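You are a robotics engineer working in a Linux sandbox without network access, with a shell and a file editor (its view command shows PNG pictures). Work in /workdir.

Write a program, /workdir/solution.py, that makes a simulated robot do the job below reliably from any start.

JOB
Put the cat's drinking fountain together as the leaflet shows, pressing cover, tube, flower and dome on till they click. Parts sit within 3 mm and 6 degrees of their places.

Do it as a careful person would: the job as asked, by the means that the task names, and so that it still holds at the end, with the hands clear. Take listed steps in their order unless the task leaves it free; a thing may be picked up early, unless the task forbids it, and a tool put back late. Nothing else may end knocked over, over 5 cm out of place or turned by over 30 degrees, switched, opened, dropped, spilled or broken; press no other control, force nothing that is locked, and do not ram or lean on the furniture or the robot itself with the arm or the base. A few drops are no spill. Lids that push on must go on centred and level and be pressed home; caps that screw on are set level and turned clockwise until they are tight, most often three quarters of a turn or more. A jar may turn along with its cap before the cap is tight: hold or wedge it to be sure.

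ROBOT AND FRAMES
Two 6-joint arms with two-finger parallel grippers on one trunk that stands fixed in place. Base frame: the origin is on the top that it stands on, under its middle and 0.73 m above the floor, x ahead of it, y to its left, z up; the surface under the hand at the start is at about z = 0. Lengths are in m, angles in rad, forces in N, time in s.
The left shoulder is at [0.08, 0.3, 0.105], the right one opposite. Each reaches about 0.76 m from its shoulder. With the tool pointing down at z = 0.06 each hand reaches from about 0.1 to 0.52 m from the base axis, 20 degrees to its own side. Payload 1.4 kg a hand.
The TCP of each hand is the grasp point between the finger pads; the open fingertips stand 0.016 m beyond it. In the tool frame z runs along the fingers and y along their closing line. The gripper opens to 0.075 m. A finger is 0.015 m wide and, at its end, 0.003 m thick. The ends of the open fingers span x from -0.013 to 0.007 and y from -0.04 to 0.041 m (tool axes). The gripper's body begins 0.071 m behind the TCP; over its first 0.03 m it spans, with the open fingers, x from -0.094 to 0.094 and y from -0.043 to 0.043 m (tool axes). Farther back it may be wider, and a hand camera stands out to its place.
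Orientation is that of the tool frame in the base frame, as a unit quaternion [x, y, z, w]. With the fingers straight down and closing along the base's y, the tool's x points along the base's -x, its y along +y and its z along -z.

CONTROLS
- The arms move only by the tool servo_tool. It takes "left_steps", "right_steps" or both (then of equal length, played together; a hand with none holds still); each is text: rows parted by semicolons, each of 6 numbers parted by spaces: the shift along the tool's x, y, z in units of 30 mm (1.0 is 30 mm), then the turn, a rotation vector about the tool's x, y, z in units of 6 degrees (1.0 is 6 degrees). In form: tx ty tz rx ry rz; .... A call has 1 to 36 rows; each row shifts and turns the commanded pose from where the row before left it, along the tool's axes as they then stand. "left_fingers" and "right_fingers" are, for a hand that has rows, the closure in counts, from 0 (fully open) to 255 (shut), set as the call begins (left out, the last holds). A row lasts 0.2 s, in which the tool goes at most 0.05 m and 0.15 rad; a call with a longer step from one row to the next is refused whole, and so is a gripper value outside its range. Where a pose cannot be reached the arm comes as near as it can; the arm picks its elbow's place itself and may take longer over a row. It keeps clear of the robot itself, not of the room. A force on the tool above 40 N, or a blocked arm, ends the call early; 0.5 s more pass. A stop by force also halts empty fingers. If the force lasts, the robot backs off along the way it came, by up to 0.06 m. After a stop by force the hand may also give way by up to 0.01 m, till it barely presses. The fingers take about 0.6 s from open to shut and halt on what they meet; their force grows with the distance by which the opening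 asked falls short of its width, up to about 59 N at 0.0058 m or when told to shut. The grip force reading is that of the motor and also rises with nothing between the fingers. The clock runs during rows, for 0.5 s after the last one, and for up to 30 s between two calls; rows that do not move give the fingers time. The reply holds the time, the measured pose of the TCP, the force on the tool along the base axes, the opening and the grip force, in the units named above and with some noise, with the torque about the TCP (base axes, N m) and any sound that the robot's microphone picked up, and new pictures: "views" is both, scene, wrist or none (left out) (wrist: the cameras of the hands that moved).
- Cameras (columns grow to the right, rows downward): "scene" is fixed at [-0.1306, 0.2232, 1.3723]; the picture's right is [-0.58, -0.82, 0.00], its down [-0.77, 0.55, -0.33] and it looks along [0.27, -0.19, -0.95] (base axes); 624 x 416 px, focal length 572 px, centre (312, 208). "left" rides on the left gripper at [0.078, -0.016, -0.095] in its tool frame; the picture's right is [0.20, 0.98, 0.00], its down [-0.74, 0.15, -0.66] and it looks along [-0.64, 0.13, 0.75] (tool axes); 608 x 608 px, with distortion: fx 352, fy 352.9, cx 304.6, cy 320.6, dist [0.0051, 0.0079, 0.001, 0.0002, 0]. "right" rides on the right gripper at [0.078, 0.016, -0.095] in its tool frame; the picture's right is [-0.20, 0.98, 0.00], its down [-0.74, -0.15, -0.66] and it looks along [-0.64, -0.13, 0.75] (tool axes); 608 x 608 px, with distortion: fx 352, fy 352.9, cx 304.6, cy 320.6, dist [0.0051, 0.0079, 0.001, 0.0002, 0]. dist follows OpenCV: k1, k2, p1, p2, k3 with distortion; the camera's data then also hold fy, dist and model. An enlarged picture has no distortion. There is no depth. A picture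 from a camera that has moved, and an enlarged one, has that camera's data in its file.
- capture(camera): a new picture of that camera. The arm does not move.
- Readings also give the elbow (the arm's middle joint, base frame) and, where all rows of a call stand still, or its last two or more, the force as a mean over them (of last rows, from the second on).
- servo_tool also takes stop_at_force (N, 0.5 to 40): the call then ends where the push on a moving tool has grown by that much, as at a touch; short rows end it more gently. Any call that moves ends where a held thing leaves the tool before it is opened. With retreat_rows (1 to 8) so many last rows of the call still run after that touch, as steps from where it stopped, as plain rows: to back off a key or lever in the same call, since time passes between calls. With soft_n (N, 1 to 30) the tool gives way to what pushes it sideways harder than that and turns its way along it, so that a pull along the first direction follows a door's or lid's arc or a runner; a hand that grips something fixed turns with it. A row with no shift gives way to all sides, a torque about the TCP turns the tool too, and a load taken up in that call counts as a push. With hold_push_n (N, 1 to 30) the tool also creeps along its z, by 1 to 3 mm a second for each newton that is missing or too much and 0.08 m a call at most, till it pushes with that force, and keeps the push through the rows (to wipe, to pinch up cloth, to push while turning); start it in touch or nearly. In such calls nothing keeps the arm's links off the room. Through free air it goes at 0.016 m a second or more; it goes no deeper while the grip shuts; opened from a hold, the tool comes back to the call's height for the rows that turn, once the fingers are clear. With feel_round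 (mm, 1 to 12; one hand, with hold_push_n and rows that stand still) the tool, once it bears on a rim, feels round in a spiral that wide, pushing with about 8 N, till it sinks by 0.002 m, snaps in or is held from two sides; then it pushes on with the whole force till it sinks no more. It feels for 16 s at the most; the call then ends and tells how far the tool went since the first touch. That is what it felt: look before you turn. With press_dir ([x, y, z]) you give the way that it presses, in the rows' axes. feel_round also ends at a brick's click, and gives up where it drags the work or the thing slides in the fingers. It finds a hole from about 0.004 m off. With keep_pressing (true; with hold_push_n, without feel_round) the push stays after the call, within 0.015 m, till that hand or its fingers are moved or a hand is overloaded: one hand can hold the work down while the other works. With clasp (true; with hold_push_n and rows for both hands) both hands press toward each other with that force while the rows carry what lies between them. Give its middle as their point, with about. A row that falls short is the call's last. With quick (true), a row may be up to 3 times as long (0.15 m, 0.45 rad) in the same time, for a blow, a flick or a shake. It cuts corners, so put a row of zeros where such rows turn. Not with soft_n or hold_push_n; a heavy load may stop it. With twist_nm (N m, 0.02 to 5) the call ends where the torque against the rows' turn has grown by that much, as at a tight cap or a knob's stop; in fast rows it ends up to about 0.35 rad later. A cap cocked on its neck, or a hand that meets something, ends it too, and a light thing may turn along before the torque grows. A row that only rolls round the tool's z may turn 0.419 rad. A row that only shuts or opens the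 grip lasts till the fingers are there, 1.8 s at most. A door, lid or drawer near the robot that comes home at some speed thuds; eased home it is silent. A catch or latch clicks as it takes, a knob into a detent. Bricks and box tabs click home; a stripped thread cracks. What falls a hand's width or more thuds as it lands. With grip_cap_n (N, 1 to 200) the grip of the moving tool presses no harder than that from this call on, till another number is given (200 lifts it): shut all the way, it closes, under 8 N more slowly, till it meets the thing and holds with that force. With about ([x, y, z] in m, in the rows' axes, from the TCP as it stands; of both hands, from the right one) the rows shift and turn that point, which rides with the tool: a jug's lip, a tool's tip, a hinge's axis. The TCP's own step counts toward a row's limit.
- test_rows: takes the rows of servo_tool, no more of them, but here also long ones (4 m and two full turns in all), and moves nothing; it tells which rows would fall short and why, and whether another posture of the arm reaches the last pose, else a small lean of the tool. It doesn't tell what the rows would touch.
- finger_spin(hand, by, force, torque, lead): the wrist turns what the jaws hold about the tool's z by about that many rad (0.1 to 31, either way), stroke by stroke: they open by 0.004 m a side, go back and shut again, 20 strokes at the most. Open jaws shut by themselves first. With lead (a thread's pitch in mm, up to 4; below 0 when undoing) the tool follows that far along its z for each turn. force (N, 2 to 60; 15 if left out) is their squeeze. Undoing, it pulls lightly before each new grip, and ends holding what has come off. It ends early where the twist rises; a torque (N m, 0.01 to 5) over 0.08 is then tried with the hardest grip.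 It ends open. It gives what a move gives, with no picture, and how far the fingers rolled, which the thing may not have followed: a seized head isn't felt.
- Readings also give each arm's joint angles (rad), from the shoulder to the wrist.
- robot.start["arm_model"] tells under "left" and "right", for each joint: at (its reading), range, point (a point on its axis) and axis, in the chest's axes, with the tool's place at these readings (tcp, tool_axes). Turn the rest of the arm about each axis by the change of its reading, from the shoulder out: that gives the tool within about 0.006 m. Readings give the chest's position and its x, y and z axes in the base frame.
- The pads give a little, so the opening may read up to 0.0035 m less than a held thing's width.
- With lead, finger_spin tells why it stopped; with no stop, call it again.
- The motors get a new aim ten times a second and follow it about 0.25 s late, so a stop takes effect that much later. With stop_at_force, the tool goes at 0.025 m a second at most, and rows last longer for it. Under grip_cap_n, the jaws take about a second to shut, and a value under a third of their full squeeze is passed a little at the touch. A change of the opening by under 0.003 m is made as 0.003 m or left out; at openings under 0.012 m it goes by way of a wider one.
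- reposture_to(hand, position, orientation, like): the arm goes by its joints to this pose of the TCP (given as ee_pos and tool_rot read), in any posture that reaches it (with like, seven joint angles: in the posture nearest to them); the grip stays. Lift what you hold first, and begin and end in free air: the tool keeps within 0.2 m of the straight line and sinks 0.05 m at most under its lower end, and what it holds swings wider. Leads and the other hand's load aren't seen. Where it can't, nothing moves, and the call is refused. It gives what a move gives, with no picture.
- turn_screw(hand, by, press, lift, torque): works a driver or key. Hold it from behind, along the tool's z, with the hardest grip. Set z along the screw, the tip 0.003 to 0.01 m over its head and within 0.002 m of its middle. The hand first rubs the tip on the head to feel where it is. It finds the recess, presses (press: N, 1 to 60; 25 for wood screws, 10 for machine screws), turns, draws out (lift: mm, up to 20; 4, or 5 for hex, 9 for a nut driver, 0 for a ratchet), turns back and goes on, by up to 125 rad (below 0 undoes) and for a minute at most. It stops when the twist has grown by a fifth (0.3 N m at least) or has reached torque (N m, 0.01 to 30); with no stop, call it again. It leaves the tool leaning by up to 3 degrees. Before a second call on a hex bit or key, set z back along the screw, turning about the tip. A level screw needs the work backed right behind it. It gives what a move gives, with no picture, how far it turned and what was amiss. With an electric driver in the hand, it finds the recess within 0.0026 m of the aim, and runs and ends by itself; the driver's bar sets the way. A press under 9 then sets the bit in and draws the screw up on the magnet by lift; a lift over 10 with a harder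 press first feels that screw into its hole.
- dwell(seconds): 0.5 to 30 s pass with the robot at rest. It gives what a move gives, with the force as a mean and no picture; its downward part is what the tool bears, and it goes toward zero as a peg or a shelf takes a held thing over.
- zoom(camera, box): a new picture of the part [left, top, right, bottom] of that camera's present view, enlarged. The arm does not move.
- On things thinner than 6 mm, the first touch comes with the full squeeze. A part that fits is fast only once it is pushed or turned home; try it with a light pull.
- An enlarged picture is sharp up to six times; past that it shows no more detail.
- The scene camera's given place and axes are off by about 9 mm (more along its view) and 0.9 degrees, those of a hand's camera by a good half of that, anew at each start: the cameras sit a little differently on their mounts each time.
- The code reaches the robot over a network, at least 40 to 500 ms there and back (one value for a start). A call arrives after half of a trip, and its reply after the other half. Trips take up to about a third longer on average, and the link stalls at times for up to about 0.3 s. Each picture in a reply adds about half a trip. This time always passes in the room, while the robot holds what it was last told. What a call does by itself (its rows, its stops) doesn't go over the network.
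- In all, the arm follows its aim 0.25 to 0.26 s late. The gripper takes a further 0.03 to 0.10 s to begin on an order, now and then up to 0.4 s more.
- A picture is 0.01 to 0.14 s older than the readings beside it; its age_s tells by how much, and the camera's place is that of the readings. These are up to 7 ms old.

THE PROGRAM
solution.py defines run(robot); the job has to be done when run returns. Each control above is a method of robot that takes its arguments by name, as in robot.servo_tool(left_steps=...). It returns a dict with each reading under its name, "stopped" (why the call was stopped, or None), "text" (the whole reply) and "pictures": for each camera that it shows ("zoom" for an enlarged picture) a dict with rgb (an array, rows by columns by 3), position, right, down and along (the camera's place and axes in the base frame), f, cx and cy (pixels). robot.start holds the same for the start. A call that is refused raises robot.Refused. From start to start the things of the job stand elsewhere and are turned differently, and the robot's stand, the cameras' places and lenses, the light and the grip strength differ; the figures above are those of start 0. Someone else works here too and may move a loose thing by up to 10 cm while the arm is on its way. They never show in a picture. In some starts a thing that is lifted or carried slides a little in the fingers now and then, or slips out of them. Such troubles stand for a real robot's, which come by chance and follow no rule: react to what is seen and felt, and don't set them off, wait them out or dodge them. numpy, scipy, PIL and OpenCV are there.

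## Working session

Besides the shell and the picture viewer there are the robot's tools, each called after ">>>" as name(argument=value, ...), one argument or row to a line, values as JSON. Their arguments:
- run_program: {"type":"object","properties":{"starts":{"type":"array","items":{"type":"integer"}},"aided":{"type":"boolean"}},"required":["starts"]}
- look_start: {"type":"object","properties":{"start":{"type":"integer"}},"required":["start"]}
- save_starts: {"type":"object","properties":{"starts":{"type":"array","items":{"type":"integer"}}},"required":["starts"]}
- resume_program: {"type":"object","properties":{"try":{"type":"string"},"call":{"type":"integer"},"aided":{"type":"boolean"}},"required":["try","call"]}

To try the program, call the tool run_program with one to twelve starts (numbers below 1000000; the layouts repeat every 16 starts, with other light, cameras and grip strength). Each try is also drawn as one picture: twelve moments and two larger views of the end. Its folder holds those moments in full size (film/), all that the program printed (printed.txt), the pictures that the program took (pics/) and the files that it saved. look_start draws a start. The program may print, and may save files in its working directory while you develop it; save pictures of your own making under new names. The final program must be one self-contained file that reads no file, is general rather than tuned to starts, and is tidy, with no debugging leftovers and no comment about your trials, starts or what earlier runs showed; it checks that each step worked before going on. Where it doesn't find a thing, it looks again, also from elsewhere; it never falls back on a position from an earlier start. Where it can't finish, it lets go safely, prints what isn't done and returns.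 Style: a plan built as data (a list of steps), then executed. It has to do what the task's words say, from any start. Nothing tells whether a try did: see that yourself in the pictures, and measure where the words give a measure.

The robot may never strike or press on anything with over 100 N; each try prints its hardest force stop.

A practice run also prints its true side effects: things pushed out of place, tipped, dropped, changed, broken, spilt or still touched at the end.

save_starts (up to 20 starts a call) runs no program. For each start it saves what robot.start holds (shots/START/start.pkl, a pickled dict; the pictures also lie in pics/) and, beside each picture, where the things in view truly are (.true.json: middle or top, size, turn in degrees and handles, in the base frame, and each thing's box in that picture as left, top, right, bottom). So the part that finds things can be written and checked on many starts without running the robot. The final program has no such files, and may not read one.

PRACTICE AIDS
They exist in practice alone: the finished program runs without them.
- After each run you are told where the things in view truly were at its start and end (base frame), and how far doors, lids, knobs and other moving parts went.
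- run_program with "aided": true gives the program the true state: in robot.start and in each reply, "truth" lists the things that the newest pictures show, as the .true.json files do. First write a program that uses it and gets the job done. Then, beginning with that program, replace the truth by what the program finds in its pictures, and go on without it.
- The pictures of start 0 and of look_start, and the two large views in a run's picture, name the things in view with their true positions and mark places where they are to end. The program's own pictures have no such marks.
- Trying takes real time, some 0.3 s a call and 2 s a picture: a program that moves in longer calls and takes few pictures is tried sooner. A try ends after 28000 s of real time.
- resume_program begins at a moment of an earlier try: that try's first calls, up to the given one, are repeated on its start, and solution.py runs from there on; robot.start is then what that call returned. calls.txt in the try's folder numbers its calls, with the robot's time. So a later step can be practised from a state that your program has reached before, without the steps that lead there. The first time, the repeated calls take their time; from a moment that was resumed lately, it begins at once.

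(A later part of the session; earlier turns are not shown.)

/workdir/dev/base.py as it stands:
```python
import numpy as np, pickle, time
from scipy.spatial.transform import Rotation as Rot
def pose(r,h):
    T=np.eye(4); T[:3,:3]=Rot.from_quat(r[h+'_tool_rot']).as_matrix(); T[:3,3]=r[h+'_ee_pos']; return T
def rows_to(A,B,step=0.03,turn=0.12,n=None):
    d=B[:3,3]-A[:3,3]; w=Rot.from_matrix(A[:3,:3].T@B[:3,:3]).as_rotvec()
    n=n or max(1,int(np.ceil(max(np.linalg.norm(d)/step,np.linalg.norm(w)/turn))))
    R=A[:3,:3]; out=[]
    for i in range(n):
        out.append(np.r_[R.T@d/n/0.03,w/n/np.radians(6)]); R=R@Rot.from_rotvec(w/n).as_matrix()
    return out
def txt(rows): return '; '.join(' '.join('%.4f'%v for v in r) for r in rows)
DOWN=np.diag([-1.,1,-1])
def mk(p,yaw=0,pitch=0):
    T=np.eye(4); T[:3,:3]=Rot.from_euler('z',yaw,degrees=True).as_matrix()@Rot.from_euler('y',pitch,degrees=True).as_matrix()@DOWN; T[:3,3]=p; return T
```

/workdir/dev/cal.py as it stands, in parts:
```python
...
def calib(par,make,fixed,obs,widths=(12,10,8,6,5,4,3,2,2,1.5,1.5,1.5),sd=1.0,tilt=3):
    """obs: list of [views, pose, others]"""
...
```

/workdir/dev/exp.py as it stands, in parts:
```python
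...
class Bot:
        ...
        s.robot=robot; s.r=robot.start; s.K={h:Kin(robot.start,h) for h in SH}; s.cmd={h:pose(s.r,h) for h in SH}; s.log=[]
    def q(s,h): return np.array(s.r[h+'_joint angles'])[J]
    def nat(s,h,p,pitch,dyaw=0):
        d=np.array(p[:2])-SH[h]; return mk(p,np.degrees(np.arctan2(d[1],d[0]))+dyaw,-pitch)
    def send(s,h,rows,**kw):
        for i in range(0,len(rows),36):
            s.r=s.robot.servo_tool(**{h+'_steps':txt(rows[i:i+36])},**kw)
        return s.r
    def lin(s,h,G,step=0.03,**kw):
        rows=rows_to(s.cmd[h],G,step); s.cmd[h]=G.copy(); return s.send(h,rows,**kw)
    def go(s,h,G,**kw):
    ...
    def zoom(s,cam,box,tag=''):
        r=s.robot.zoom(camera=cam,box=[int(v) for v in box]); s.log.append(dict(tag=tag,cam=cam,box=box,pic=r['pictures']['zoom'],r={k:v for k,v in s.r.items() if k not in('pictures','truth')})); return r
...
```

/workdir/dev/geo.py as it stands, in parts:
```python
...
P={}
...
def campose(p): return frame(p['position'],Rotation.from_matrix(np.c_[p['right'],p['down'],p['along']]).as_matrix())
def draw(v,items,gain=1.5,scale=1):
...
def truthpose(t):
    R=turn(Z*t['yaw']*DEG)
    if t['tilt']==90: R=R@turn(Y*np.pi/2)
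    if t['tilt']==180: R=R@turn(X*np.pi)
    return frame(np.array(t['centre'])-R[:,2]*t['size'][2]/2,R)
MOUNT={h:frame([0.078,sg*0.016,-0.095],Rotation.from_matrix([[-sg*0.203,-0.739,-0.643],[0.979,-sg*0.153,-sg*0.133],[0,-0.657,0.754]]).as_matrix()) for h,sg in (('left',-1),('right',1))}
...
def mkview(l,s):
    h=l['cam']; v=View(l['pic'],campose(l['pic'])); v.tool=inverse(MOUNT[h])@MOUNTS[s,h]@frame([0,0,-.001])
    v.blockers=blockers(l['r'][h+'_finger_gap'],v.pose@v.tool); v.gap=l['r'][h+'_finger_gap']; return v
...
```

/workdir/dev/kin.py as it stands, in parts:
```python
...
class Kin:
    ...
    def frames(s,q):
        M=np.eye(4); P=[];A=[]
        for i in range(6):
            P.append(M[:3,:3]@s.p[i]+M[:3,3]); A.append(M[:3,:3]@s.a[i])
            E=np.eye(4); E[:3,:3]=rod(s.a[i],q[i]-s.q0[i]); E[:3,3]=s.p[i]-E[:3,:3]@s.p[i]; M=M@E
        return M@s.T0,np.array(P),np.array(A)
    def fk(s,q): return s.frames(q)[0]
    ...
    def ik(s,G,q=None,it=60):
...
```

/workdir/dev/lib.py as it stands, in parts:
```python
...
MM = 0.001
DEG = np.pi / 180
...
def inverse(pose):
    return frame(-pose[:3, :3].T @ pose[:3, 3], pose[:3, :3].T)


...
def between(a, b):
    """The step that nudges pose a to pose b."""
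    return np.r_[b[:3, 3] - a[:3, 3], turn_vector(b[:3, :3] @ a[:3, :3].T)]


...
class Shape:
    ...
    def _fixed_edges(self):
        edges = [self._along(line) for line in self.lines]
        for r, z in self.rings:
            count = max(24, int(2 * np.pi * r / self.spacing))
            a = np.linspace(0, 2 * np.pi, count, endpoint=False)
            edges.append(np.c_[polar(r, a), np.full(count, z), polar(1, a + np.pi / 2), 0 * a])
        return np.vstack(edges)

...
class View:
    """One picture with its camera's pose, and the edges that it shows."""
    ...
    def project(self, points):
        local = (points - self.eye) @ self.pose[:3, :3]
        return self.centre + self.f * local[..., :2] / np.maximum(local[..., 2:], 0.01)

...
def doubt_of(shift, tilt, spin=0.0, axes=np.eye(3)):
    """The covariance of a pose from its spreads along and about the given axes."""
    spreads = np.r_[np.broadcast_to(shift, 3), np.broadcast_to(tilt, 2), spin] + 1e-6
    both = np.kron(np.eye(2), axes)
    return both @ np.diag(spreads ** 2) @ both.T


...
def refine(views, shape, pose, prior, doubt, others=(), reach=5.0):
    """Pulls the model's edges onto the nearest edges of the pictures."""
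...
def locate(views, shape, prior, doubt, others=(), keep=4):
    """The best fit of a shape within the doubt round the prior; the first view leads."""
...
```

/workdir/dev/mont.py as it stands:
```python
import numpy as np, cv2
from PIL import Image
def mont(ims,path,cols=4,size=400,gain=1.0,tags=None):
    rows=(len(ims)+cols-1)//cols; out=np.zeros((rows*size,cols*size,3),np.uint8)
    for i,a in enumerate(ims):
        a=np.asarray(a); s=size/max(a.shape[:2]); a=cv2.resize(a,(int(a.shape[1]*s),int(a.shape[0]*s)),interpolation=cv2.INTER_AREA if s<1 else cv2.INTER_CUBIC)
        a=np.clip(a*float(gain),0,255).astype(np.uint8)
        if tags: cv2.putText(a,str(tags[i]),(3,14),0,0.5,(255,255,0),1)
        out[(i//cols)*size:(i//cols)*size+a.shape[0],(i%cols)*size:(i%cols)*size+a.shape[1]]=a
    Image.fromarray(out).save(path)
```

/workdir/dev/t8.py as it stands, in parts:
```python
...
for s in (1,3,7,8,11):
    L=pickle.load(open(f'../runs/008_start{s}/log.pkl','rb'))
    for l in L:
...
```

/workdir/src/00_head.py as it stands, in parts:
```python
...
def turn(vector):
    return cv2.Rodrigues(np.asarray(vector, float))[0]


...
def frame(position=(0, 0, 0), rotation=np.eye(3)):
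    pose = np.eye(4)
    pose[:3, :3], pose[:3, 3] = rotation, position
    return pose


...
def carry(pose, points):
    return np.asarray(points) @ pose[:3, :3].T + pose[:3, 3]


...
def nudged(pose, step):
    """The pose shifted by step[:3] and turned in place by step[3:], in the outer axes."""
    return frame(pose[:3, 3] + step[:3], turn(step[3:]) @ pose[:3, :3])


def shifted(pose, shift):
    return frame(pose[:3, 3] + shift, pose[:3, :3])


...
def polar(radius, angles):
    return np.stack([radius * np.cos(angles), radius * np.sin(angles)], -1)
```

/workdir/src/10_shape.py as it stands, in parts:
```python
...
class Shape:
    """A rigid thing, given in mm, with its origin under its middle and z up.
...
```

```bash
cd /workdir/dev; cat > t9.py <<'E'
from cal import *
L=pickle.load(open('../runs/006_start5/log.pkl','rb')); poses=pickle.load(open('poses6.pkl','rb'))
print(poses.keys())
ims=[]
for i,nm in ((7,'flower spout'),(1,'carbon filter'),(21,'carbon filter')):
    v=View(L[i]['pic'],campose(L[i]['pic'])); print(i,v.f,v.eye,[t for t in L[i-1]['truth'] if t['name']==nm])
    ims.append(np.clip(v.rgb*1.5,0,255))
mont(ims,'../pics/a.png',cols=3,size=608)
E
python t9.py
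```

```text
dict_keys([3, 5, 7, 13, 15, 17, 19, 23, 25, 27, 29, 31, 33, 39, 41, 43, 45, 47, 49, 37])
7 935.0 [0.13 0.23 0.2 ] [{'name': 'flower spout', 'centre': [0.18, 0.208, 0.022], 'size': [0.074, 0.068, 0.026], 'yaw': 165.0, 'tilt': 0, 'foot_top_z': [0.009, 0.035]}]
1 579.8 [0.19 0.29 0.2 ] [{'name': 'carbon filter', 'centre': [0.243, 0.307, 0.019], 'size': [0.067, 0.141, 0.02], 'yaw': 90.0, 'tilt': 0, 'foot_top_z': [0.009, 0.029]}, {'name': 'carbon filter', 'centre': [0.2, -0.337, 0.019], 'size': [0.067, 0.141, 0.02], 'yaw': -178.0, 'tilt': 0, 'foot_top_z': [0.009, 0.029]}]
21 576.7 [ 0.15 -0.31  0.2 ] [{'name': 'carbon filter', 'centre': [0.243, 0.307, 0.019], 'size': [0.067, 0.141, 0.02], 'yaw': 90.0, 'tilt': 0, 'foot_top_z': [0.009, 0.029]}, {'name': 'carbon filter', 'centre': [0.2, -0.337, 0.019], 'size': [0.067, 0.141, 0.02], 'yaw': -178.0, 'tilt': 0, 'foot_top_z': [0.009, 0.029]}]
```

View /workdir/pics/a.png

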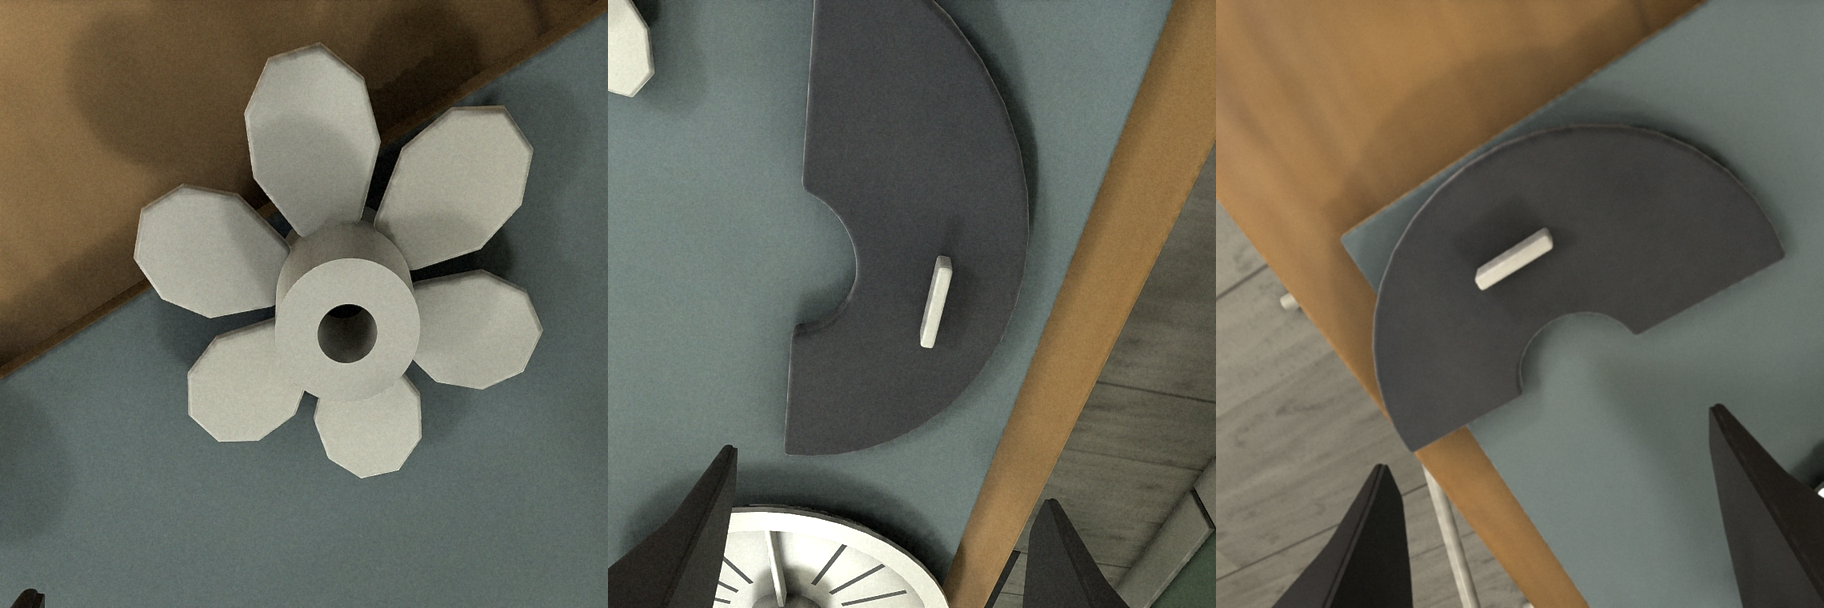

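```bash
cd /workdir/dev; cat > t9.py <<'E'
from cal import *
from scipy.optimize import least_squares
L=pickle.load(open('../runs/006_start5/log.pkl','rb')); poses=pickle.load(open('poses6.pkl','rb'))
v=View(L[7]['pic'],campose(L[7]['pic']))
C=[[(268,59),(320,47),(245,115),(363,80),(254,179),(380,143)],[(503,110),(533,150),(453,110),(521,204),(402,150),(482,251)],[(542,331),(523,372),(528,296),(484,389),(481,272),(438,382)],
[(400,470),(362,477),(421,438),(328,456),(421,397),(315,415)],[(219,441),(188,414),(260,440),(188,374),(297,412),(218,338)],[(135,258),(141,209),(163,299),(183,188),(209,317),(238,197)]]
C=np.array(C,float)
def pts(x):
    V=x[6:15].reshape(3,3); P=np.array([[V[i//2]*[1,1 if i%2==0 else -1,1] for i in range(6)]])[0]
    return np.array([P@turn(-Z*k*np.pi/3).T for k in range(6)])*MM
best=None
for yaw in range(0,360,30):
    T0=poses[7]@frame(rotation=turn(Z*yaw*DEG))
    def res(x):
        T=nudged(T0,x[:6]); r=(v.project(carry(T,pts(x)))-C).ravel()
        return np.r_[r,(x[6]-37)*10,v.project(carry(T,np.array([0,0,.026])))-[347.3,332]]
    o=least_squares(res,np.r_[np.zeros(6),37,4,12,30,9,12,21,9,12])
    if best is None or o.cost<best[0].cost: best=o,T0
o,T0=best; print(o.cost,o.x); T=nudged(T0,o.x[:6]); print(T)
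def flower(p):
    pet=np.array([(p['x0'],p['y0'],p['z0']),(p['x3'],p['y3'],p['z3']),(p['x2'],p['y2'],p['z2']),(37,p['y1'],p['z1'])]); pet=np.vstack([pet,pet[::-1]*[1,-1,1]])
    return Shape([(p['r'],0),(p['R'],0),(p['R'],p['H']),(p['r'],p['H'])],marks=[pet@turn(Z*k*np.pi/3).T for k in range(6)],fold=6)
V=o.x[6:15].reshape(3,3)
par=dict(r=5,R=12,H=26,x0=12,y0=4,z0=V[2,2],x3=V[2,0],y3=V[2,1],z3=V[2,2],x2=V[1,0],y2=V[1,1],z2=V[1,2],y1=V[0,1],z1=V[0,2])
obs=[[[v],T,[]]]; par=calib(par,flower,['H','x0'],obs,widths=(8,6,5,4,3,2,2,1.5,1.5)); ims=[draw(v,[(flower(par),obs[0][1])])]
def filt(p):
    a=np.linspace(-1,1,25); o=polar(p['R'],a*np.arccos(p['x0']/p['R'])); i=polar(p['r'],a[::-2]*np.arccos(p['x0']/p['r']))
    tab=np.array([(p['xt']+sx*p['w']/2,sy*p['l']/2) for sx,sy in ((-1,-1),(1,-1),(1,1),(-1,1))])
    return Shape(slabs=[(np.vstack([o,i])-[37,0],0,p['h']),(tab-[37,0],p['h'],p['H'])],fold=1)
par=dict(R=70.5,r=20,x0=3.5,h=8,H=20,xt=45,w=4,l=24); obs=[]
for i,k in ((1,0),(21,1)):
    v=View(L[i]['pic'],campose(L[i]['pic'])); t=[t for t in L[i-1]['truth'] if t['name']=='carbon filter'][k]
    f=locate([v],filt(par),truthpose(t),doubt_of(0.012,3*DEG,5*DEG)); print(f.support); obs.append([[v],f.pose,[]])
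par=calib(par,filt,['R','H'],obs,widths=(20,16,12,10,8,6,5,4,3,2,2,1.5,1.5),sd=2)
ims+=[draw(o[0][0],[(filt(par),o[1])]) for o in obs]
mont(ims,'../pics/a.png',cols=3,size=520)
E
python t9.py
```

```text
43.34416724029062 [-0.01  0.    0.01  0.09  0.03  1.63 37.    4.   11.26 31.1   9.38 11.29 21.99 10.48 11.06]
[[-0.98 -0.2   0.07  0.18]
 [ 0.2  -0.98 -0.05  0.22]
 [ 0.08 -0.04  1.    0.01]
 [ 0.    0.    0.    1.  ]]
   r=4.90(0.03), R=11.97(0.02), y0=5.01(0.07), z0=11.33(0.20), x3=21.81(0.09), y3=10.64(0.04), z3=9.39(0.14), x2=30.98(0.09), y2=9.59(0.05), z2=9.59(0.14), y1=4.03(0.06), z1=9.69(0.14) [0.78]
0.686440058755425
0.6349524327967857
   r=21.16(0.11), x0=3.90(0.10), h=5.40(0.46), xt=44.89(0.11), w=3.77(0.09), l=23.21(0.19) [0.73 0.69]
```

View /workdir/pics/a.png

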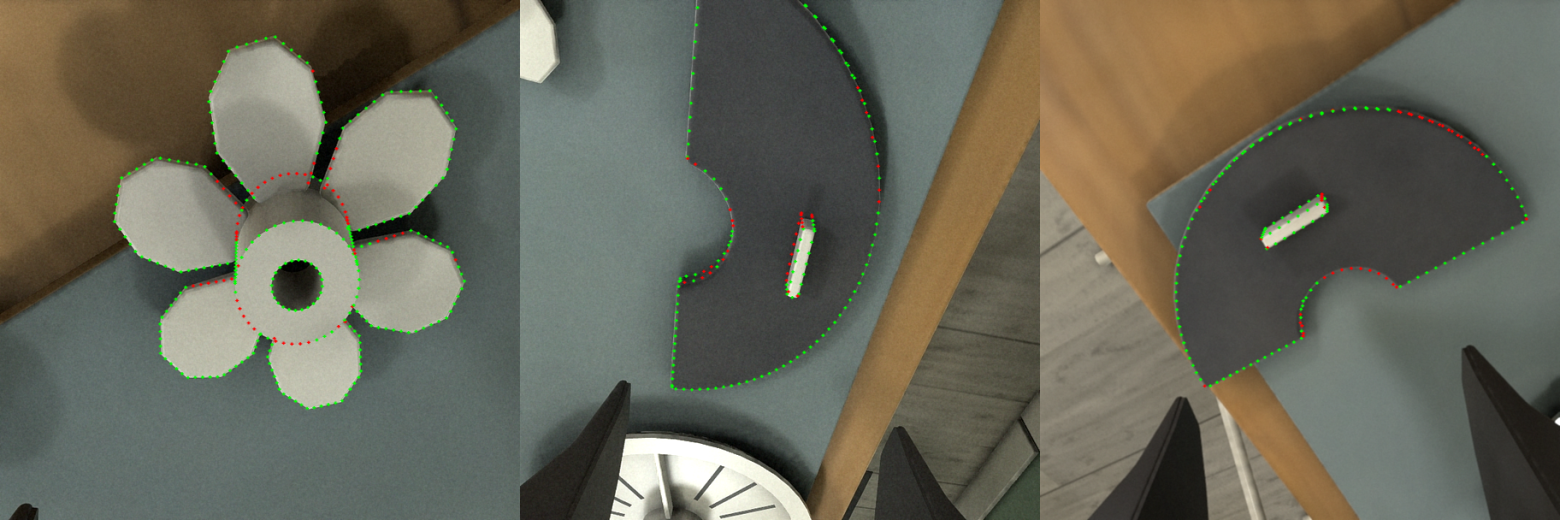

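```bash
cd /workdir; cat > src/15_parts.py <<'E'

def spun(polygon, count, first=0.0):
    """Copies of a flat polygon, turned evenly about the origin."""
    return [np.array(polygon) @ turn(Z * (first + 2 * np.pi * k / count))[:2, :2].T
            for k in range(count)]


def bar(start, end, width):
    return [(start, -width / 2), (end, -width / 2), (end, width / 2), (start, width / 2)]


def arc(radius, least_x, count):
    return polar(radius, np.linspace(-1, 1, count) * np.arccos(least_x / radius))


PETAL = [(11, -4.5), (22, -10.5), (31, -9.5), (37, -4), (37, 4), (31, 9.5), (22, 10.5), (11, 4.5)]
FILTER_OFFSET = 37.0        # from the fountain's axis to the middle of a filter
HALF_RING = np.vstack([arc(70.5, 3.8, 25), arc(21.2, 3.8, 13)[::-1]]) - [FILTER_OFFSET, 0]

SHAPES = {
    "basin": Shape([(0, 0), (89, 0), (90, 2), (90, 76), (85.8, 76), (85, 61.7), (78.7, 61.7),
                    (78, 11), (74.5, 7), (26.2, 6), (26.2, 11.2), (22.2, 11.2), (22.2, 6), (0, 6)],
                   faint=(2, 7, 8)),
    "pump": Shape([(0, 0), (21, 1.4), (21, 26), (12.5, 26), (12.5, 29), (10.2, 29), (10.2, 26),
                   (6.6, 26), (5.55, 25), (5.55, 11), (0, 11)], faint=(7, 9)),
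    "impeller": Shape([(0, 0), (5.15, 0), (5.15, 13.7), (9, 13.7), (9, 15.2), (3, 15.2), (3, 24.3),
                       (0, 24.3)], faint=(2, 5),
                      slabs=[(vane, 15.2, 24.3) for vane in spun(bar(3, 8.85, 1.2), 6)], fold=6),
    "cover": Shape([(0, 0), (16.5, 0), (16.5, 13), (15.5, 14), (5, 14), (5, 22.5), (4, 24),
                    (2.9, 24), (0, 24)], faint=(5,)),
    "foam ring": Shape([(23, 0), (29, 0), (29, 19), (21.6, 19), (21.6, 1.4)], faint=(0,)),
    "tube": Shape([(5, 0), (8, 0), (8, 58), (5, 58)]),
    "dish": Shape([(9.4, 0), (74, 0), (74, 12), (83.5, 12), (83.5, 14), (73, 14), (72, 3.5),
                   (19, 3.5), (19, 25), (9.4, 25)],
                  slabs=[(wall, 3.5, 12) for wall in spun(bar(19, 72, 3), 2, 90 * DEG)], fold=2),
    "filter": Shape(slabs=[(HALF_RING, 0, 6), (bar(6, 10, 23.5), 6, 20)], fold=1),
    "plate": Shape([(9.25, 7), (90, 7), (90, 10), (17, 10), (17, 24), (9.25, 24)]),
    "flower": Shape([(5, 0), (12, 0), (12, 26), (5, 26)],
                    slabs=[(petal, 9.3, 11.3) for petal in spun(PETAL, 6)], fold=6),
    "dome": Shape([(0, 0), (16, 0), (16, 9), (15.4, 10.8), (12.8, 13.6), (7, 17), (0, 18)],
                  faint=(2, 4, 5)),
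}
E
cat src/*.py > dev/lib.py; cd dev; cat >> geo.py <<'E'
NAMES={'fountain basin':'basin','cordless pump':'pump','impeller':'impeller','impeller cover':'cover','foam ring':'foam ring','riser tube':'tube','filter dish':'dish','carbon filter':'filter','drinking plate':'plate','flower spout':'flower','flower dome':'dome'}
E
cat > t10.py <<'E'
from cal import *
from base import pose as rpose
from kin import *
class Scene:
    def __init__(s,items,origin): s.items=[(sh,inverse(origin)@T) for sh,T in items]
    def edges(s,eye):
        o=[]
        for sh,T in s.items:
            p,t=sh.edges(carry(inverse(T),eye)); o.append(np.c_[carry(T,p),t@T[:3,:3].T])
        o=np.vstack(o); return o[:,:3],o[:,3:]
    def hides(s,p,eye):
        h=np.zeros(len(p),bool)
        for sh,T in s.items: B=inverse(T); h|=sh.hides(carry(B,p),carry(B,eye))
        return h
board=Shape(marks=[[(-165,-370,9),(165,-370,9),(165,370,9),(-165,370,9),(-165,-370,9)]]); board.spacing=4; board.fixed_edges=board._fixed_edges()
out=[];ims=[]
for s in (1,3,7,8,11):
    L=pickle.load(open(f'../runs/008_start{s}/log.pkl','rb'))
    tr={}
    for l in L:
        for t in l.get('truth') or []: tr[t['name'],t['centre'][1]>0 if t['name']=='carbon filter' else 0]=t
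    items=[(SHAPES[NAMES[t['name']]],truthpose(t)) for t in tr.values() if t['name'] in NAMES and t['tilt'] in(0,90,180)]
    items.append((board,frame([*tr['drying board',0]['centre'][:2],0])))
    for h in ('left','right'):
        ls=[l for l in L if l['cam']==h and l['tag'][0]=='s']; ls=[ls[i] for i in (2,3,1,0,4,5,6,7)]; E=None
        for l in ls:
            v=mkview(l,s); O=frame(v.eye); sc=Scene(items,O); best=None
            for pr,d in ((O,doubt_of(0.008,2.5*DEG,2.5*DEG)),)+(((v.pose@E@inverse(v.pose)@O,doubt_of(0.004,1*DEG,1*DEG)),) if E is not None else ()):
                f=locate([v],sc,pr,d)
                if best is None or f.support>best.support: best=f
            f=refine([v],sc,best.pose,best.pose,doubt_of(0.02,5*DEG,5*DEG),reach=3)
            true=O@inverse(f.pose)@v.pose
            if f.support>0.5: E=inverse(true)@v.pose
            tool=true@v.tool; rd=v.pose@inverse(MOUNT[h])
            print(s,h,l['tag'],round(f.support,2),f.count,between(rd,tool)/[MM,MM,MM,DEG,DEG,DEG],np.sqrt(np.diag(f.doubt))[3:]/DEG)
            out.append(dict(s=s,h=h,tag=l['tag'],sup=f.support,doubt=f.doubt,true=true,read=v.pose,tool=v.tool,q=np.array(l['r'][h+'_joint angles'])[J]))
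pickle.dump(out,open('camtrue.pkl','wb'))
E
time python t10.py
```

```text
1 left s2 0.72 1126 [ 1.46  4.86 -4.93  2.7   0.72 -0.84] [0.04 0.07 0.03]
1 left s3 0.67 1556 [ 3.79  5.67 -2.27  2.25  0.39 -0.78] [0.05 0.06 0.05]
1 left s1 0.74 847 [ 0.03  3.28 -2.49  1.8   1.27 -0.92] [0.05 0.08 0.05]
1 left s0 0.79 638 [-0.59  2.21  0.06  0.47  1.78 -0.86] [0.11 0.12 0.1 ]
1 left s4 0.75 2465 [ 5.9   5.85 -2.83  2.38  0.17 -0.92] [0.04 0.05 0.02]
1 left s5 0.68 2467 [ 7.79  5.44 -2.12  2.73 -0.22 -0.69] [0.04 0.08 0.03]
1 left s6 0.65 2133 [ 1.92  3.9  -0.69  1.85  0.92 -1.25] [0.05 0.05 0.03]
1 left s7 0.84 1106 [ 0.16 -0.53  0.43  0.04  1.6  -1.21] [0.13 0.07 0.04]
1 right s2 0.74 1169 [ 2.6  -8.37 -2.98 -2.82  1.46  2.16] [0.04 0.07 0.03]
1 right s3 0.7 2354 [ 4.93 -8.5  -1.52 -2.19  1.77  2.2 ] [0.04 0.06 0.02]
1 right s1 0.76 759 [ 1.32 -5.25 -1.07 -0.96  2.15  2.27] [0.04 0.06 0.03]
1 right s0 0.91 289 [ 0.07 -1.9   1.08  0.35  2.42  2.03] [0.06 0.08 0.07]
1 right s4 0.69 2931 [ 7.69 -8.75 -1.07 -2.49  1.27  2.18] [0.04 0.05 0.02]
1 right s5 0.63 2806 [ 9.26 -9.91 -1.36 -2.98  0.51  2.19] [0.05 0.07 0.03]
1 right s6 0.71 2117 [ 2.99 -6.22 -0.21 -1.41  1.97  2.48] [0.06 0.05 0.03]
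1 right s7 0.66 759 [0.8  1.9  0.69 0.98 2.   2.55] [0.09 0.07 0.04]
3 left s2 0.76 913 [ 2.91  1.94 -3.12  3.98 -1.28 -0.07] [0.03 0.08 0.03]
3 left s3 0.78 1397 [ 5.22  3.21 -2.11  3.88 -1.72 -0.64] [0.05 0.06 0.03]
3 left s1 0.77 867 [ 1.28  0.93 -1.89  4.06 -0.34 -0.74] [0.06 0.06 0.04]
3 left s0 0.82 605 [ 0.02  0.79  0.6   3.08  1.14 -0.87] [0.1  0.11 0.06]
3 left s4 0.69 2318 [ 7.63  2.71 -3.05  3.39 -2.79 -1.11] [0.04 0.06 0.03]
3 left s5 0.66 3064 [ 9.49  1.53 -3.22  2.87 -3.9  -1.11] [0.05 0.07 0.02]
3 left s6 0.76 2061 [ 5.15  3.38 -0.91  3.71 -1.4  -1.27] [0.05 0.05 0.03]
3 left s7 0.8 525 [ 0.13  1.28 -0.09  2.76  1.3  -1.4 ] [0.12 0.07 0.03]
3 right s2 0.74 1318 [-2.92  8.08  3.08  1.05 -2.04  2.51] [0.04 0.06 0.04]
3 right s3 0.72 1812 [-2.93  8.62  0.09  1.71 -1.62  2.27] [0.05 0.05 0.04]
3 right s1 0.76 893 [-1.05  4.78  1.34  1.5  -2.45  2.52] [0.03 0.06 0.04]
3 right s0 0.91 291 [-0.7  -0.12  2.13  1.   -2.91  2.16] [0.06 0.08 0.07]
3 right s4 0.71 2811 [-5.48 10.81 -2.54  2.19 -0.84  2.29] [0.05 0.04 0.03]
3 right s5 0.68 2368 [-10.28  11.91  -3.52   1.99  -0.18   2.34] [0.06 0.07 0.04]
3 right s6 0.68 2004 [-3.17  8.73 -0.34  2.04 -1.97  2.59] [0.04 0.05 0.03]
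3 right s7 0.57 1079 [ 0.53 -0.2   0.38  0.67 -3.21  2.43] [0.08 0.06 0.03]
7 left s2 0.68 1224 [ 6.05  1.35 -2.32  3.61 -1.4  -0.73] [0.03 0.09 0.02]
7 left s3 0.63 1654 [ 7.07  2.54 -1.71  3.2  -1.54 -1.38] [0.04 0.05 0.02]
7 left s1 0.76 855 [ 3.21  3.17 -0.55  3.04 -0.35 -1.53] [0.05 0.08 0.05]
7 left s0 0.83 612 [ 1.83  1.73  0.39  2.44  0.84 -1.49] [0.11 0.11 0.11]
7 left s4 0.65 2372 [ 9.11  0.8  -2.58  2.91 -2.4  -1.67] [0.04 0.04 0.02]
7 left s5 0.62 2612 [11.48  0.22 -3.35  2.3  -3.22 -1.63] [0.05 0.06 0.03]
7 left s6 0.68 1847 [ 6.6   1.63 -1.14  3.1  -1.29 -1.85] [0.05 0.05 0.03]
7 left s7 0.79 522 [ 1.85  0.37  0.68  2.34  1.11 -1.9 ] [0.1  0.11 0.03]
7 right s2 0.75 1170 [-4.24  6.95  4.44  2.09 -1.76 -0.32] [0.04 0.07 0.04]
7 right s3 0.6 2025 [-4.64  7.83  1.08  2.2  -1.84 -0.65] [0.05 0.05 0.04]
7 right s1 0.77 1006 [-1.54  3.74  1.89  1.87 -2.78 -0.41] [0.03 0.06 0.03]
7 right s0 0.74 547 [-0.44 -1.33  1.37  1.13 -3.48 -0.69] [0.07 0.09 0.04]
7 right s4 0.63 2352 [-7.34  9.77 -1.18  2.49 -1.31 -0.61] [0.05 0.05 0.03]
7 right s5 0.56 2411 [-12.56  10.83  -1.93   2.43  -0.61  -0.64] [0.05 0.08 0.03]
7 right s6 0.67 2627 [-3.38  6.91 -0.15  2.29 -2.47 -0.44] [0.04 0.05 0.02]
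7 right s7 0.79 1096 [ 1.19 -2.93  0.06  0.54 -3.37 -0.4 ] [0.08 0.06 0.03]
8 left s2 0.75 1101 [ 1.88  7.1  -4.78  1.9   2.28  0.15] [0.04 0.07 0.03]
8 left s3 0.78 2042 [ 2.87  6.35 -3.52  1.71  2.26  0.36] [0.04 0.06 0.02]
8 left s1 0.77 835 [-0.76  3.4  -2.77  0.17  2.4   0.25] [0.04 0.07 0.04]
8 left s0 0.82 665 [-0.73  0.36  0.04 -1.26  2.13  0.38] [0.14 0.14 0.12]
8 left s4 0.78 1725 [ 4.65  6.13 -3.79  2.34  1.67  0.52] [0.05 0.07 0.03]
8 left s5 0.61 2572 [ 6.49  8.06 -3.26  3.07  1.03  0.5 ] [0.05 0.14 0.03]
8 left s6 0.64 2363 [ 0.91  2.57 -1.58  0.91  2.14  0.16] [0.04 0.05 0.02]
8 left s7 0.73 654 [ 0.41 -5.16 -0.96 -1.72  1.61  0.17] [0.12 0.09 0.05]
8 right s2 0.73 1089 [-0.01 -2.39 -1.03 -0.72  0.75 -0.17] [0.03 0.1  0.03]
8 right s3 0.72 1972 [ 0.71 -2.14 -1.47 -0.47  0.92 -0.32] [0.04 0.06 0.03]
8 right s1 0.76 786 [-0.8  -1.93 -0.57  0.38  0.62 -0.18] [0.03 0.06 0.03]
8 right s0 0.83 406 [-0.5  -0.79  0.92  0.79  0.36 -0.44] [0.06 0.08 0.04]
8 right s4 0.67 2902 [ 1.45 -1.57 -2.35 -0.69  0.56 -0.46] [0.04 0.05 0.03]
8 right s5 0.6 2361 [ 0.75 -2.02 -2.44 -1.18  0.23 -0.38] [0.06 0.08 0.04]
8 right s6 0.76 2253 [ 0.05 -0.33 -0.68  0.11  0.64  0.03] [0.05 0.06 0.03]
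8 right s7 0.73 974 [ 0.41  1.96  0.52  1.1   0.15 -0.15] [0.09 0.08 0.05]
11 left s2 0.79 757 [-1.67 -2.54 -1.17  0.42 -0.36  1.33] [0.04 0.1  0.04]
11 left s3 0.75 1690 [-0.48 -2.6  -1.6   0.51 -0.59  1.38] [0.05 0.05 0.03]
11 left s1 0.79 1000 [-0.92 -0.66 -0.71 -0.01 -0.6   1.13] [0.04 0.07 0.04]
11 left s0 0.82 653 [-0.18 -0.19  0.54 -0.07 -0.4   1.34] [0.1  0.1  0.09]
11 left s4 0.74 1696 [-1.26 -3.13 -3.16  0.47 -0.93  1.35] [0.05 0.07 0.03]
11 left s5 0.68 2464 [-1.47 -2.86 -2.04  0.51 -0.56  1.41] [0.08 0.12 0.05]
11 left s6 0.76 2032 [-0.89 -2.58 -1.79  0.17 -0.96  1.1 ] [0.05 0.05 0.03]
11 left s7 0.8 1039 [ 0.17 -1.04 -0.72  0.32 -0.62  1.16] [0.14 0.07 0.04]
11 right s2 0.76 997 [-1.38  2.04  0.9  -0.13 -0.42 -2.88] [0.04 0.08 0.03]
11 right s3 0.77 2049 [-1.03  1.88 -0.68 -0.37 -1.21 -2.88] [0.04 0.05 0.03]
11 right s1 0.78 584 [-1.55  1.93  0.06 -0.72 -1.21 -2.68] [0.05 0.08 0.03]
11 right s0 0.9 245 [-0.23 -0.15  1.49 -0.88 -0.96 -2.89] [0.09 0.09 0.07]
11 right s4 0.77 1975 [-1.84  2.8  -1.99 -0.31 -1.68 -2.78] [0.05 0.06 0.03]
11 right s5 0.7 2930 [-2.79  3.28 -1.92 -0.   -1.68 -2.85] [0.05 0.09 0.03]
11 right s6 0.71 2577 [-0.63  1.98  0.07 -0.58 -1.61 -2.63] [0.05 0.06 0.03]
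11 right s7 0.72 627 [ 0.16 -0.64  0.73 -1.16 -1.06 -2.6 ] [0.14 0.08 0.04]
real	0m37.025s
user	0m37.408s
sys	0m0.209s
```

```bash
cd /workdir/dev; cat > t11.py <<'E'
from cal import *
from kin import *
D=pickle.load(open('camtrue.pkl','rb'))
U=np.array([MM,MM,MM,DEG,DEG,DEG])
for mode in ('d6+shift','d6+shift+mount','d6+shift+sag'):
  print(mode); allr=[]
  for s in (1,3,7,8,11):
    st=pickle.load(open(f'../shots/{s}/start.pkl','rb'))
    for h in ('left','right'):
        K=Kin(st,h); ds=[d for d in D if d['s']==s and d['h']==h]
        def res(x):
            r=[]
            for d in ds:
                T0,P_,A=K.frames(d['q']); dq=x[:6].copy()
                if 'sag' in mode:
                    for j,k in ((1,9),(2,10),(3,11)): dq[j]+=x[k]*np.cross(T0[:3,3]-T0[:3,2]*0.08-P_[j],-Z)@A[j]
                T=K.fk(d['q']+dq); cam=shifted(T,x[6:9])@inverse(T0)@d['read']@inverse(MOUNT[h])
                if 'mount' in mode: cam=cam@nudged(np.eye(4),x[9:15])
                r.append(between(cam,d['true']@d['tool'])/U/[.5,.5,.5,.15,.15,.15])
            return np.r_[np.ravel(r),x[9:]/(0.003 if 'mount' in mode else 0.2)]
        o=least_squares(res,np.zeros(9+6*('mount' in mode)+3*('sag' in mode))); r=res(o.x)[:48].reshape(8,6)*[.5,.5,.5,.15,.15,.15]; allr.append(r)
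        print(s,h,o.x[:6]/DEG,o.x[6:9]/MM,o.x[9:]*1000,'| pred shift',(K.T0-K.fk(K.q0+o.x[:6]))[:3,3]/MM)
  print(np.vstack(allr).std(0)); print(np.mean(allr[::2],0))
E
python t11.py
```

```text
d6+shift
1 left [ 0.08  0.33 -0.97  2.64  0.78 -0.92] [ 6.56 -2.01 -5.36] [] | pred shift [ 7.05 -2.56 -3.94]
1 right [-0.05  0.02 -0.68  3.23 -0.17 -2.32] [11.01  1.22 -4.98] [] | pred shift [10.78  1.64 -5.35]
3 left [ 1.08  0.13  0.1   1.27  3.64 -0.07] [ 4.93 -4.75 -1.72] [] | pred shift [ 5.48 -4.43 -0.28]
3 right [-0.19 -0.04  0.53 -3.09 -0.63 -2.55] [-11.89   1.31   2.97] [] | pred shift [-10.93   1.16   4.12]
7 left [ 0.58  0.01  0.29  0.82  3.   -1.16] [ 5.37 -5.74 -0.75] [] | pred shift [ 4.43 -6.3   0.21]
7 right [-0.13  0.    0.21 -3.3  -0.36  0.43] [-13.24  -2.38   2.54] [] | pred shift [-13.    -0.7    3.41]
8 left [-0.53  0.02 -0.69  3.13 -0.78 -0.17] [ 9.53 -2.44 -6.71] [] | pred shift [10.24 -1.   -5.18]
8 right [-0.34  0.   -0.37  1.01 -0.47 -0.05] [ 2.25  0.7  -2.76] [] | pred shift [ 2.75  0.69 -2.22]
11 left [ 0.05  0.11 -0.11 -0.28  0.61  1.28] [-2.3  -1.43 -1.16] [] | pred shift [-1.66 -0.46  0.46]
11 right [ 0.28  0.02 -0.08 -0.6   1.41  2.96] [-3.5   0.39 -0.16] [] | pred shift [-2.9   0.12  0.37]
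[0.66 0.62 1.2  0.44 0.19 0.14]
[[-0.56  0.14  0.29  0.55  0.04 -0.06]
 [ 0.26  0.33 -0.28  0.32 -0.08  0.11]
 [-0.61  0.35  0.43 -0.08 -0.15 -0.07]
 [ 0.39  1.09  2.25 -0.61 -0.16  0.08]
 [ 0.04 -0.33 -1.76  0.42 -0.22  0.11]
 [-0.6   0.02 -1.67  0.7  -0.2   0.18]
 [-0.24 -0.99 -0.15 -0.03 -0.29 -0.16]
 [ 1.33 -0.61  0.89 -0.5  -0.53 -0.16]]
d6+shift+mount
1 left [-0.05  0.18 -0.94  2.8   0.77 -1.06] [ 6.52 -1.71 -7.59] [-1.32 -0.91 -1.55 -0.46 -0.03 -0.06] | pred shift [ 7.88 -3.4  -4.82]
1 right [-0.26 -0.24 -1.03  3.87 -0.18 -2.54] [10.9   0.75 -9.37] [-2.37  1.46 -1.54  0.41  0.45 -0.11] | pred shift [12.19  3.06 -8.55]
3 left [ 0.7  -0.16  0.03  1.64  3.63 -0.46] [ 5.01 -4.03 -5.76] [-2.29 -2.67 -2.37 -0.66  0.41  0.13] | pred shift [ 6.85 -6.95 -2.44]
3 right [-0.57 -0.22  0.67 -3.03 -0.65 -2.93] [-11.72   0.75   0.83] [-1.54  2.76 -1.71  0.3   0.36 -0.04] | pred shift [-10.1    3.68   3.61]
7 left [ 0.18 -0.25  0.56  0.83  3.01 -1.57] [ 5.5  -5.02 -3.88] [-1.94 -2.79 -3.04 -0.24  0.39 -0.04] | pred shift [ 5.6  -8.94 -0.31]
7 right [-0.33 -0.16  0.51 -3.43 -0.36  0.23] [-13.23  -2.72   0.8 ] [-1.18  1.54 -2.09  0.02  0.51 -0.01] | pred shift [-12.36   0.67   3.68]
8 left [-0.8  -0.28 -0.89  3.68 -0.79 -0.45] [  9.46  -1.83 -11.46] [-2.57 -2.   -2.27 -0.61  0.37  0.05] | pred shift [11.78 -2.72 -8.03]
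8 right [-0.51 -0.22 -0.25  1.14 -0.47 -0.23] [ 2.14  0.33 -5.7 ] [-1.73  1.27 -2.25  0.14  0.34  0.03] | pred shift [ 3.82  1.82 -3.14]
11 left [-0.1  -0.09 -0.38  0.21  0.62  1.12] [-2.39 -1.09 -4.37] [-1.75 -1.2  -0.9  -0.    0.58 -0.01] | pred shift [-0.7  -1.54 -2.04]
11 right [ 0.05 -0.11  0.04 -0.59  1.4   2.73] [-3.43  0.02 -1.75] [-0.89  1.71 -1.46  0.17  0.17  0.  ] | pred shift [-2.33  1.65  0.09]
[0.45 0.46 1.13 0.42 0.21 0.14]
[[-0.4  -0.76 -0.41  0.44  0.08 -0.08]
 [ 0.29  0.28 -0.46  0.26 -0.08  0.12]
 [-0.73  0.2   0.19 -0.15 -0.18 -0.07]
 [-0.13  0.71  1.89 -0.65 -0.21  0.08]
 [ 0.22 -0.09 -1.7   0.36 -0.24  0.11]
 [ 0.19  0.23 -1.26  0.64 -0.2   0.18]
 [-0.05 -0.38  0.35 -0.07 -0.32 -0.15]
 [ 0.62 -0.2   1.4  -0.51 -0.59 -0.15]]
d6+shift+sag
1 left [ 0.09  0.54 -1.1   1.65  0.79 -0.91] [ 6.39 -1.8  -0.55] [-22.1  112.14  74.74] | pred shift [ 2.41 -2.45 -2.33]
1 right [-0.04  0.16  0.74  2.29 -0.17 -2.31] [10.72  0.99  0.53] [-15.41  -3.04 171.3 ] | pred shift [12.3   1.64  1.13]
3 left [ 1.09  0.38  1.17  0.01  3.65 -0.06] [ 4.63 -4.47  5.07] [-23.87  50.58 161.46] | pred shift [ 4.37 -4.35  5.96]
3 right [-0.19  0.16  1.08 -4.26 -0.63 -2.54] [-12.13   1.11   8.99] [-21.25  78.67 114.65] | pred shift [-13.79   1.12   8.09]
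7 left [ 0.59  0.24  1.26 -0.39  3.   -1.15] [ 5.11 -5.44  5.66] [-22.59  51.16 141.31] | pred shift [ 3.25 -6.19  5.96]
7 right [-0.13  0.25  0.61 -4.12 -0.36  0.43] [-13.48  -2.57   6.85] [-20.97  54.87  93.27] | pred shift [-14.96  -0.73   6.88]
8 left [-0.52  0.35  0.25  2.   -0.78 -0.17] [ 9.17 -2.14 -0.5 ] [-28.67  49.83 160.79] | pred shift [ 9.24 -0.96  0.94]
8 right [-0.34  0.25  0.41  0.1  -0.47 -0.05] [1.95 0.49 2.23] [-21.69  38.14 130.12] | pred shift [1.94 0.69 2.68]
11 left [ 0.06  0.26  0.71 -0.95  0.61  1.29] [-2.49 -1.27  2.62] [-13.37   9.67 107.9 ] | pred shift [-1.11 -0.45  4.75]
11 right [ 0.28 -0.01  0.84 -1.85  1.41  2.96] [-3.69  0.26  6.23] [ -9.32  59.62 127.15] | pred shift [-4.45  0.12  4.54]
[0.52 0.6  1.09 0.42 0.17 0.14]
[[-0.05 -0.27 -0.39  0.32 -0.19 -0.06]
 [ 0.41  0.27 -0.41  0.29 -0.11  0.11]
 [-0.48  0.21  0.27 -0.12 -0.22 -0.08]
 [ 0.43  0.91  1.66 -0.61 -0.1   0.08]
 [ 0.02  0.02 -1.71  0.49 -0.18  0.11]
 [-0.45  0.51 -1.19  0.68 -0.21  0.17]
 [-0.62 -0.71  0.37 -0.06 -0.33 -0.16]
 [ 0.74 -0.95  1.41 -0.5  -0.57 -0.16]]
```

```bash
cd /workdir
cat runs/007_start1/printed.txt | head -70; python - <<'E'
import pickle
st=pickle.load(open('shots/0/start.pkl','rb'))
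print(st.keys()); m=st['arm_model']['left']
for k,v in m.items(): print(k,v)
E
```

```text
time: 242.3
left_ee_pos: [0.2907, 0.1034, 0.1741]
left_tool_rot: [0.541, 0.785, -0.168, 0.25]
left_contact_force: [0.1, 1.0, 0.3]
left_ft_torque: [0.06, 0.05, 0.02]
left_finger_gap: 0.0751
left_grip_force: 0.1
left_joint angles: [0.597, -0.209, 0.0, 1.876, 0.949, 1.241, -0.52]
left_elbow: [0.031, 0.3201, 0.3632]
right_ee_pos: [0.3, -0.1172, 0.1587]
right_tool_rot: [0.151, 0.985, -0.014, 0.084]
right_contact_force: [3.3, 2.6, 1.1]
right_ft_torque: [0.02, -0.01, 0.01]
right_finger_gap: 0.0751
right_grip_force: 0.0
right_joint angles: [0.611, 0.129, 0.0, 1.536, 1.375, 1.705, 0.908]
right_elbow: [0.104, -0.2691, 0.3669]
left joints allow a turn about the tool's z of: [1.571, -2.793]
chest position: [0.0, -0.0001, 0.105]
chest axes: [[1.0, 0.0, 0.0], [0.0, 1.0, 0.0], [0.0, 0.0, 1.0]]
dict_keys(['stopped', 'text', 'time', 'left_ee_pos', 'left_tool_rot', 'left_contact_force', 'left_ft_torque', 'left_finger_gap', 'left_grip_force', 'left_joint angles', 'left_elbow', 'right_ee_pos', 'right_tool_rot', 'right_contact_force', 'right_ft_torque', 'right_finger_gap', 'right_grip_force', 'right_joint angles', 'right_elbow', 'chest position', 'chest axes', 'pictures', 'arm_model'])
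at [0.00977, 0.44087, 0.00017, 1.35176, 1.35961, 1.56329, 0.0096]
range [[-2.58309, 3.01942], [-1.53589, 2.05949], [0.0, 0.0], [0.03491, 3.05433], [-1.53589, 1.53589], [0.03491, 3.10669], [-2.05949, 2.05949]]
point [[0.06, 0.3, -0.0409], [0.08, 0.2998, 0.0], [0.08, 0.2998, 0.0], [0.1927, 0.2987, 0.2388], [0.4448, 0.2962, 0.2434], [0.4836, 0.2958, 0.169], [0.4437, 0.2959, 0.1341]]
axis [[0.0, 0.0, -1.0], [0.0099, 1.0, 0.0], [0.0, 0.0, 0.0], [0.0099, 1.0, 0.0], [0.0099, 1.0, 0.0], [0.9999, -0.0099, -0.0107], [0.0107, 0.0075, 0.9999]]
slides [False, False, False, False, False, False, False]
tcp [0.3983, 0.295, 0.0036]
tool_axes [[-0.9999, 0.0002, 0.0107], [0.0002, 1.0, -0.0075], [-0.0107, -0.0075, -0.9999]]
```

```bash
cd /workdir; cat > dev/x1.py <<'E'
def run(robot):
    b=Bot(robot); out={}
    for h,sg in (('left',1),('right',-1)):
        K=b.K[h]
        b.go(h,b.nat(h,[0.33,sg*0.2,0.12],10)); q0,_=K.ik(b.cmd[h],b.q(h)); rec=[]
        seq=list(np.arange(0,0.03,0.002))+list(np.arange(0.03,-0.03,-0.002))+list(np.arange(-0.03,0.0,0.002))
        for d in seq:
            G=K.fk(q0+d); b.lin(h,G); rec.append(np.r_[d,b.q(h)-q0,b.r[h+'_contact_force']])
        out[h]=np.array(rec)
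        b.go(h,b.nat(h,[0.3,sg*0.3,0.15],10))
    h='left'; K=b.K[h]
    for pitch in (11,0,22):
        b.go(h,b.nat(h,[0.29,0.09,0.06],pitch),left_fingers=255); rec=[]
        for z in np.arange(0.04,-0.08,-0.005):
            b.lin(h,b.nat(h,[0.29,0.09,z],pitch)); r=b.send(h,[np.zeros(6)]*2); qc,_=K.ik(b.cmd[h],b.q(h))
            rec.append(np.r_[z,r[h+'_ee_pos'],r[h+'_mean force'],qc-b.q(h)])
            if r[h+'_mean force'][2]>28 or r['stopped']: break
        out[pitch]=np.array(rec); b.lin(h,b.nat(h,[0.29,0.09,0.07],pitch))
    pickle.dump(out,open('out.pkl','wb'))
    z=robot.zoom(camera='left',box=[200,200,400,400]); print(z.keys(),{k:v for k,v in z['pictures']['zoom'].items() if k!='rgb'})
    z=robot.capture(camera='left'); print(z.keys(),{k:v for k,v in z['pictures']['left'].items() if k!='rgb'})
E
cat dev/base.py dev/kin.py dev/exp.py dev/x1.py > solution.py; grep -A14 -e '--- 1 ' all.txt | cut -c1-90
```

```text
--- 1 {'position': [-0.1186, -0.8592, 0.3438], 'right': [0.9098, -0.4149, 0.0], 'down': [-
   cordless pump [0.263, 0.215, 0.024] [0.042, 0.042, 0.029] 132.0 0 [0.009, 0.038]
   impeller [0.241, -0.109, 0.021] [0.018, 0.018, 0.024] 37.0 0 [0.009, 0.034]
   foam ring [0.106, -0.119, 0.01] [0.058, 0.058, 0.019] 18.0 0 [0.0, 0.019]
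   filter dish [0.449, 0.222, 0.022] [0.167, 0.167, 0.025] -22.0 0 [0.009, 0.034]
   carbon filter [0.243, 0.307, 0.019] [0.067, 0.141, 0.02] 90.0 0 [0.009, 0.029]
   carbon filter [0.243, -0.337, 0.019] [0.067, 0.141, 0.02] -90.0 0 [0.009, 0.029]
   drinking plate [0.4, -0.225, 0.021] [0.18, 0.18, 0.024] -90.0 0 [0.009, 0.033]
   impeller cover [0.154, -0.246, 0.018] [0.033, 0.033, 0.024] 13.0 23 [-0.001, 0.036]
   riser tube [0.129, 0.225, 0.008] [0.016, 0.016, 0.058] -100.0 90 [0.0, 0.016]
   flower spout [0.094, 0.08, 0.013] [0.074, 0.068, 0.026] 105.0 0 [0.0, 0.026]
   flower dome [0.275, -0.22, 0.018] [0.032, 0.032, 0.018] 74.0 0 [0.009, 0.027]
   fountain leaflet [0.632, -0.186, 0.133] [0.42, 0.193, 0.265] -91.0 0 [0.0, 0.265]
   fountain basin [0.375, -0.015, 0.047] [0.18, 0.18, 0.076] -90.0 0 [0.009, 0.085]
   drying board [0.33, -0.015, 0.012] [0.74, 0.33, 0.023] -90.0 0 [0.0, 0.023]
```

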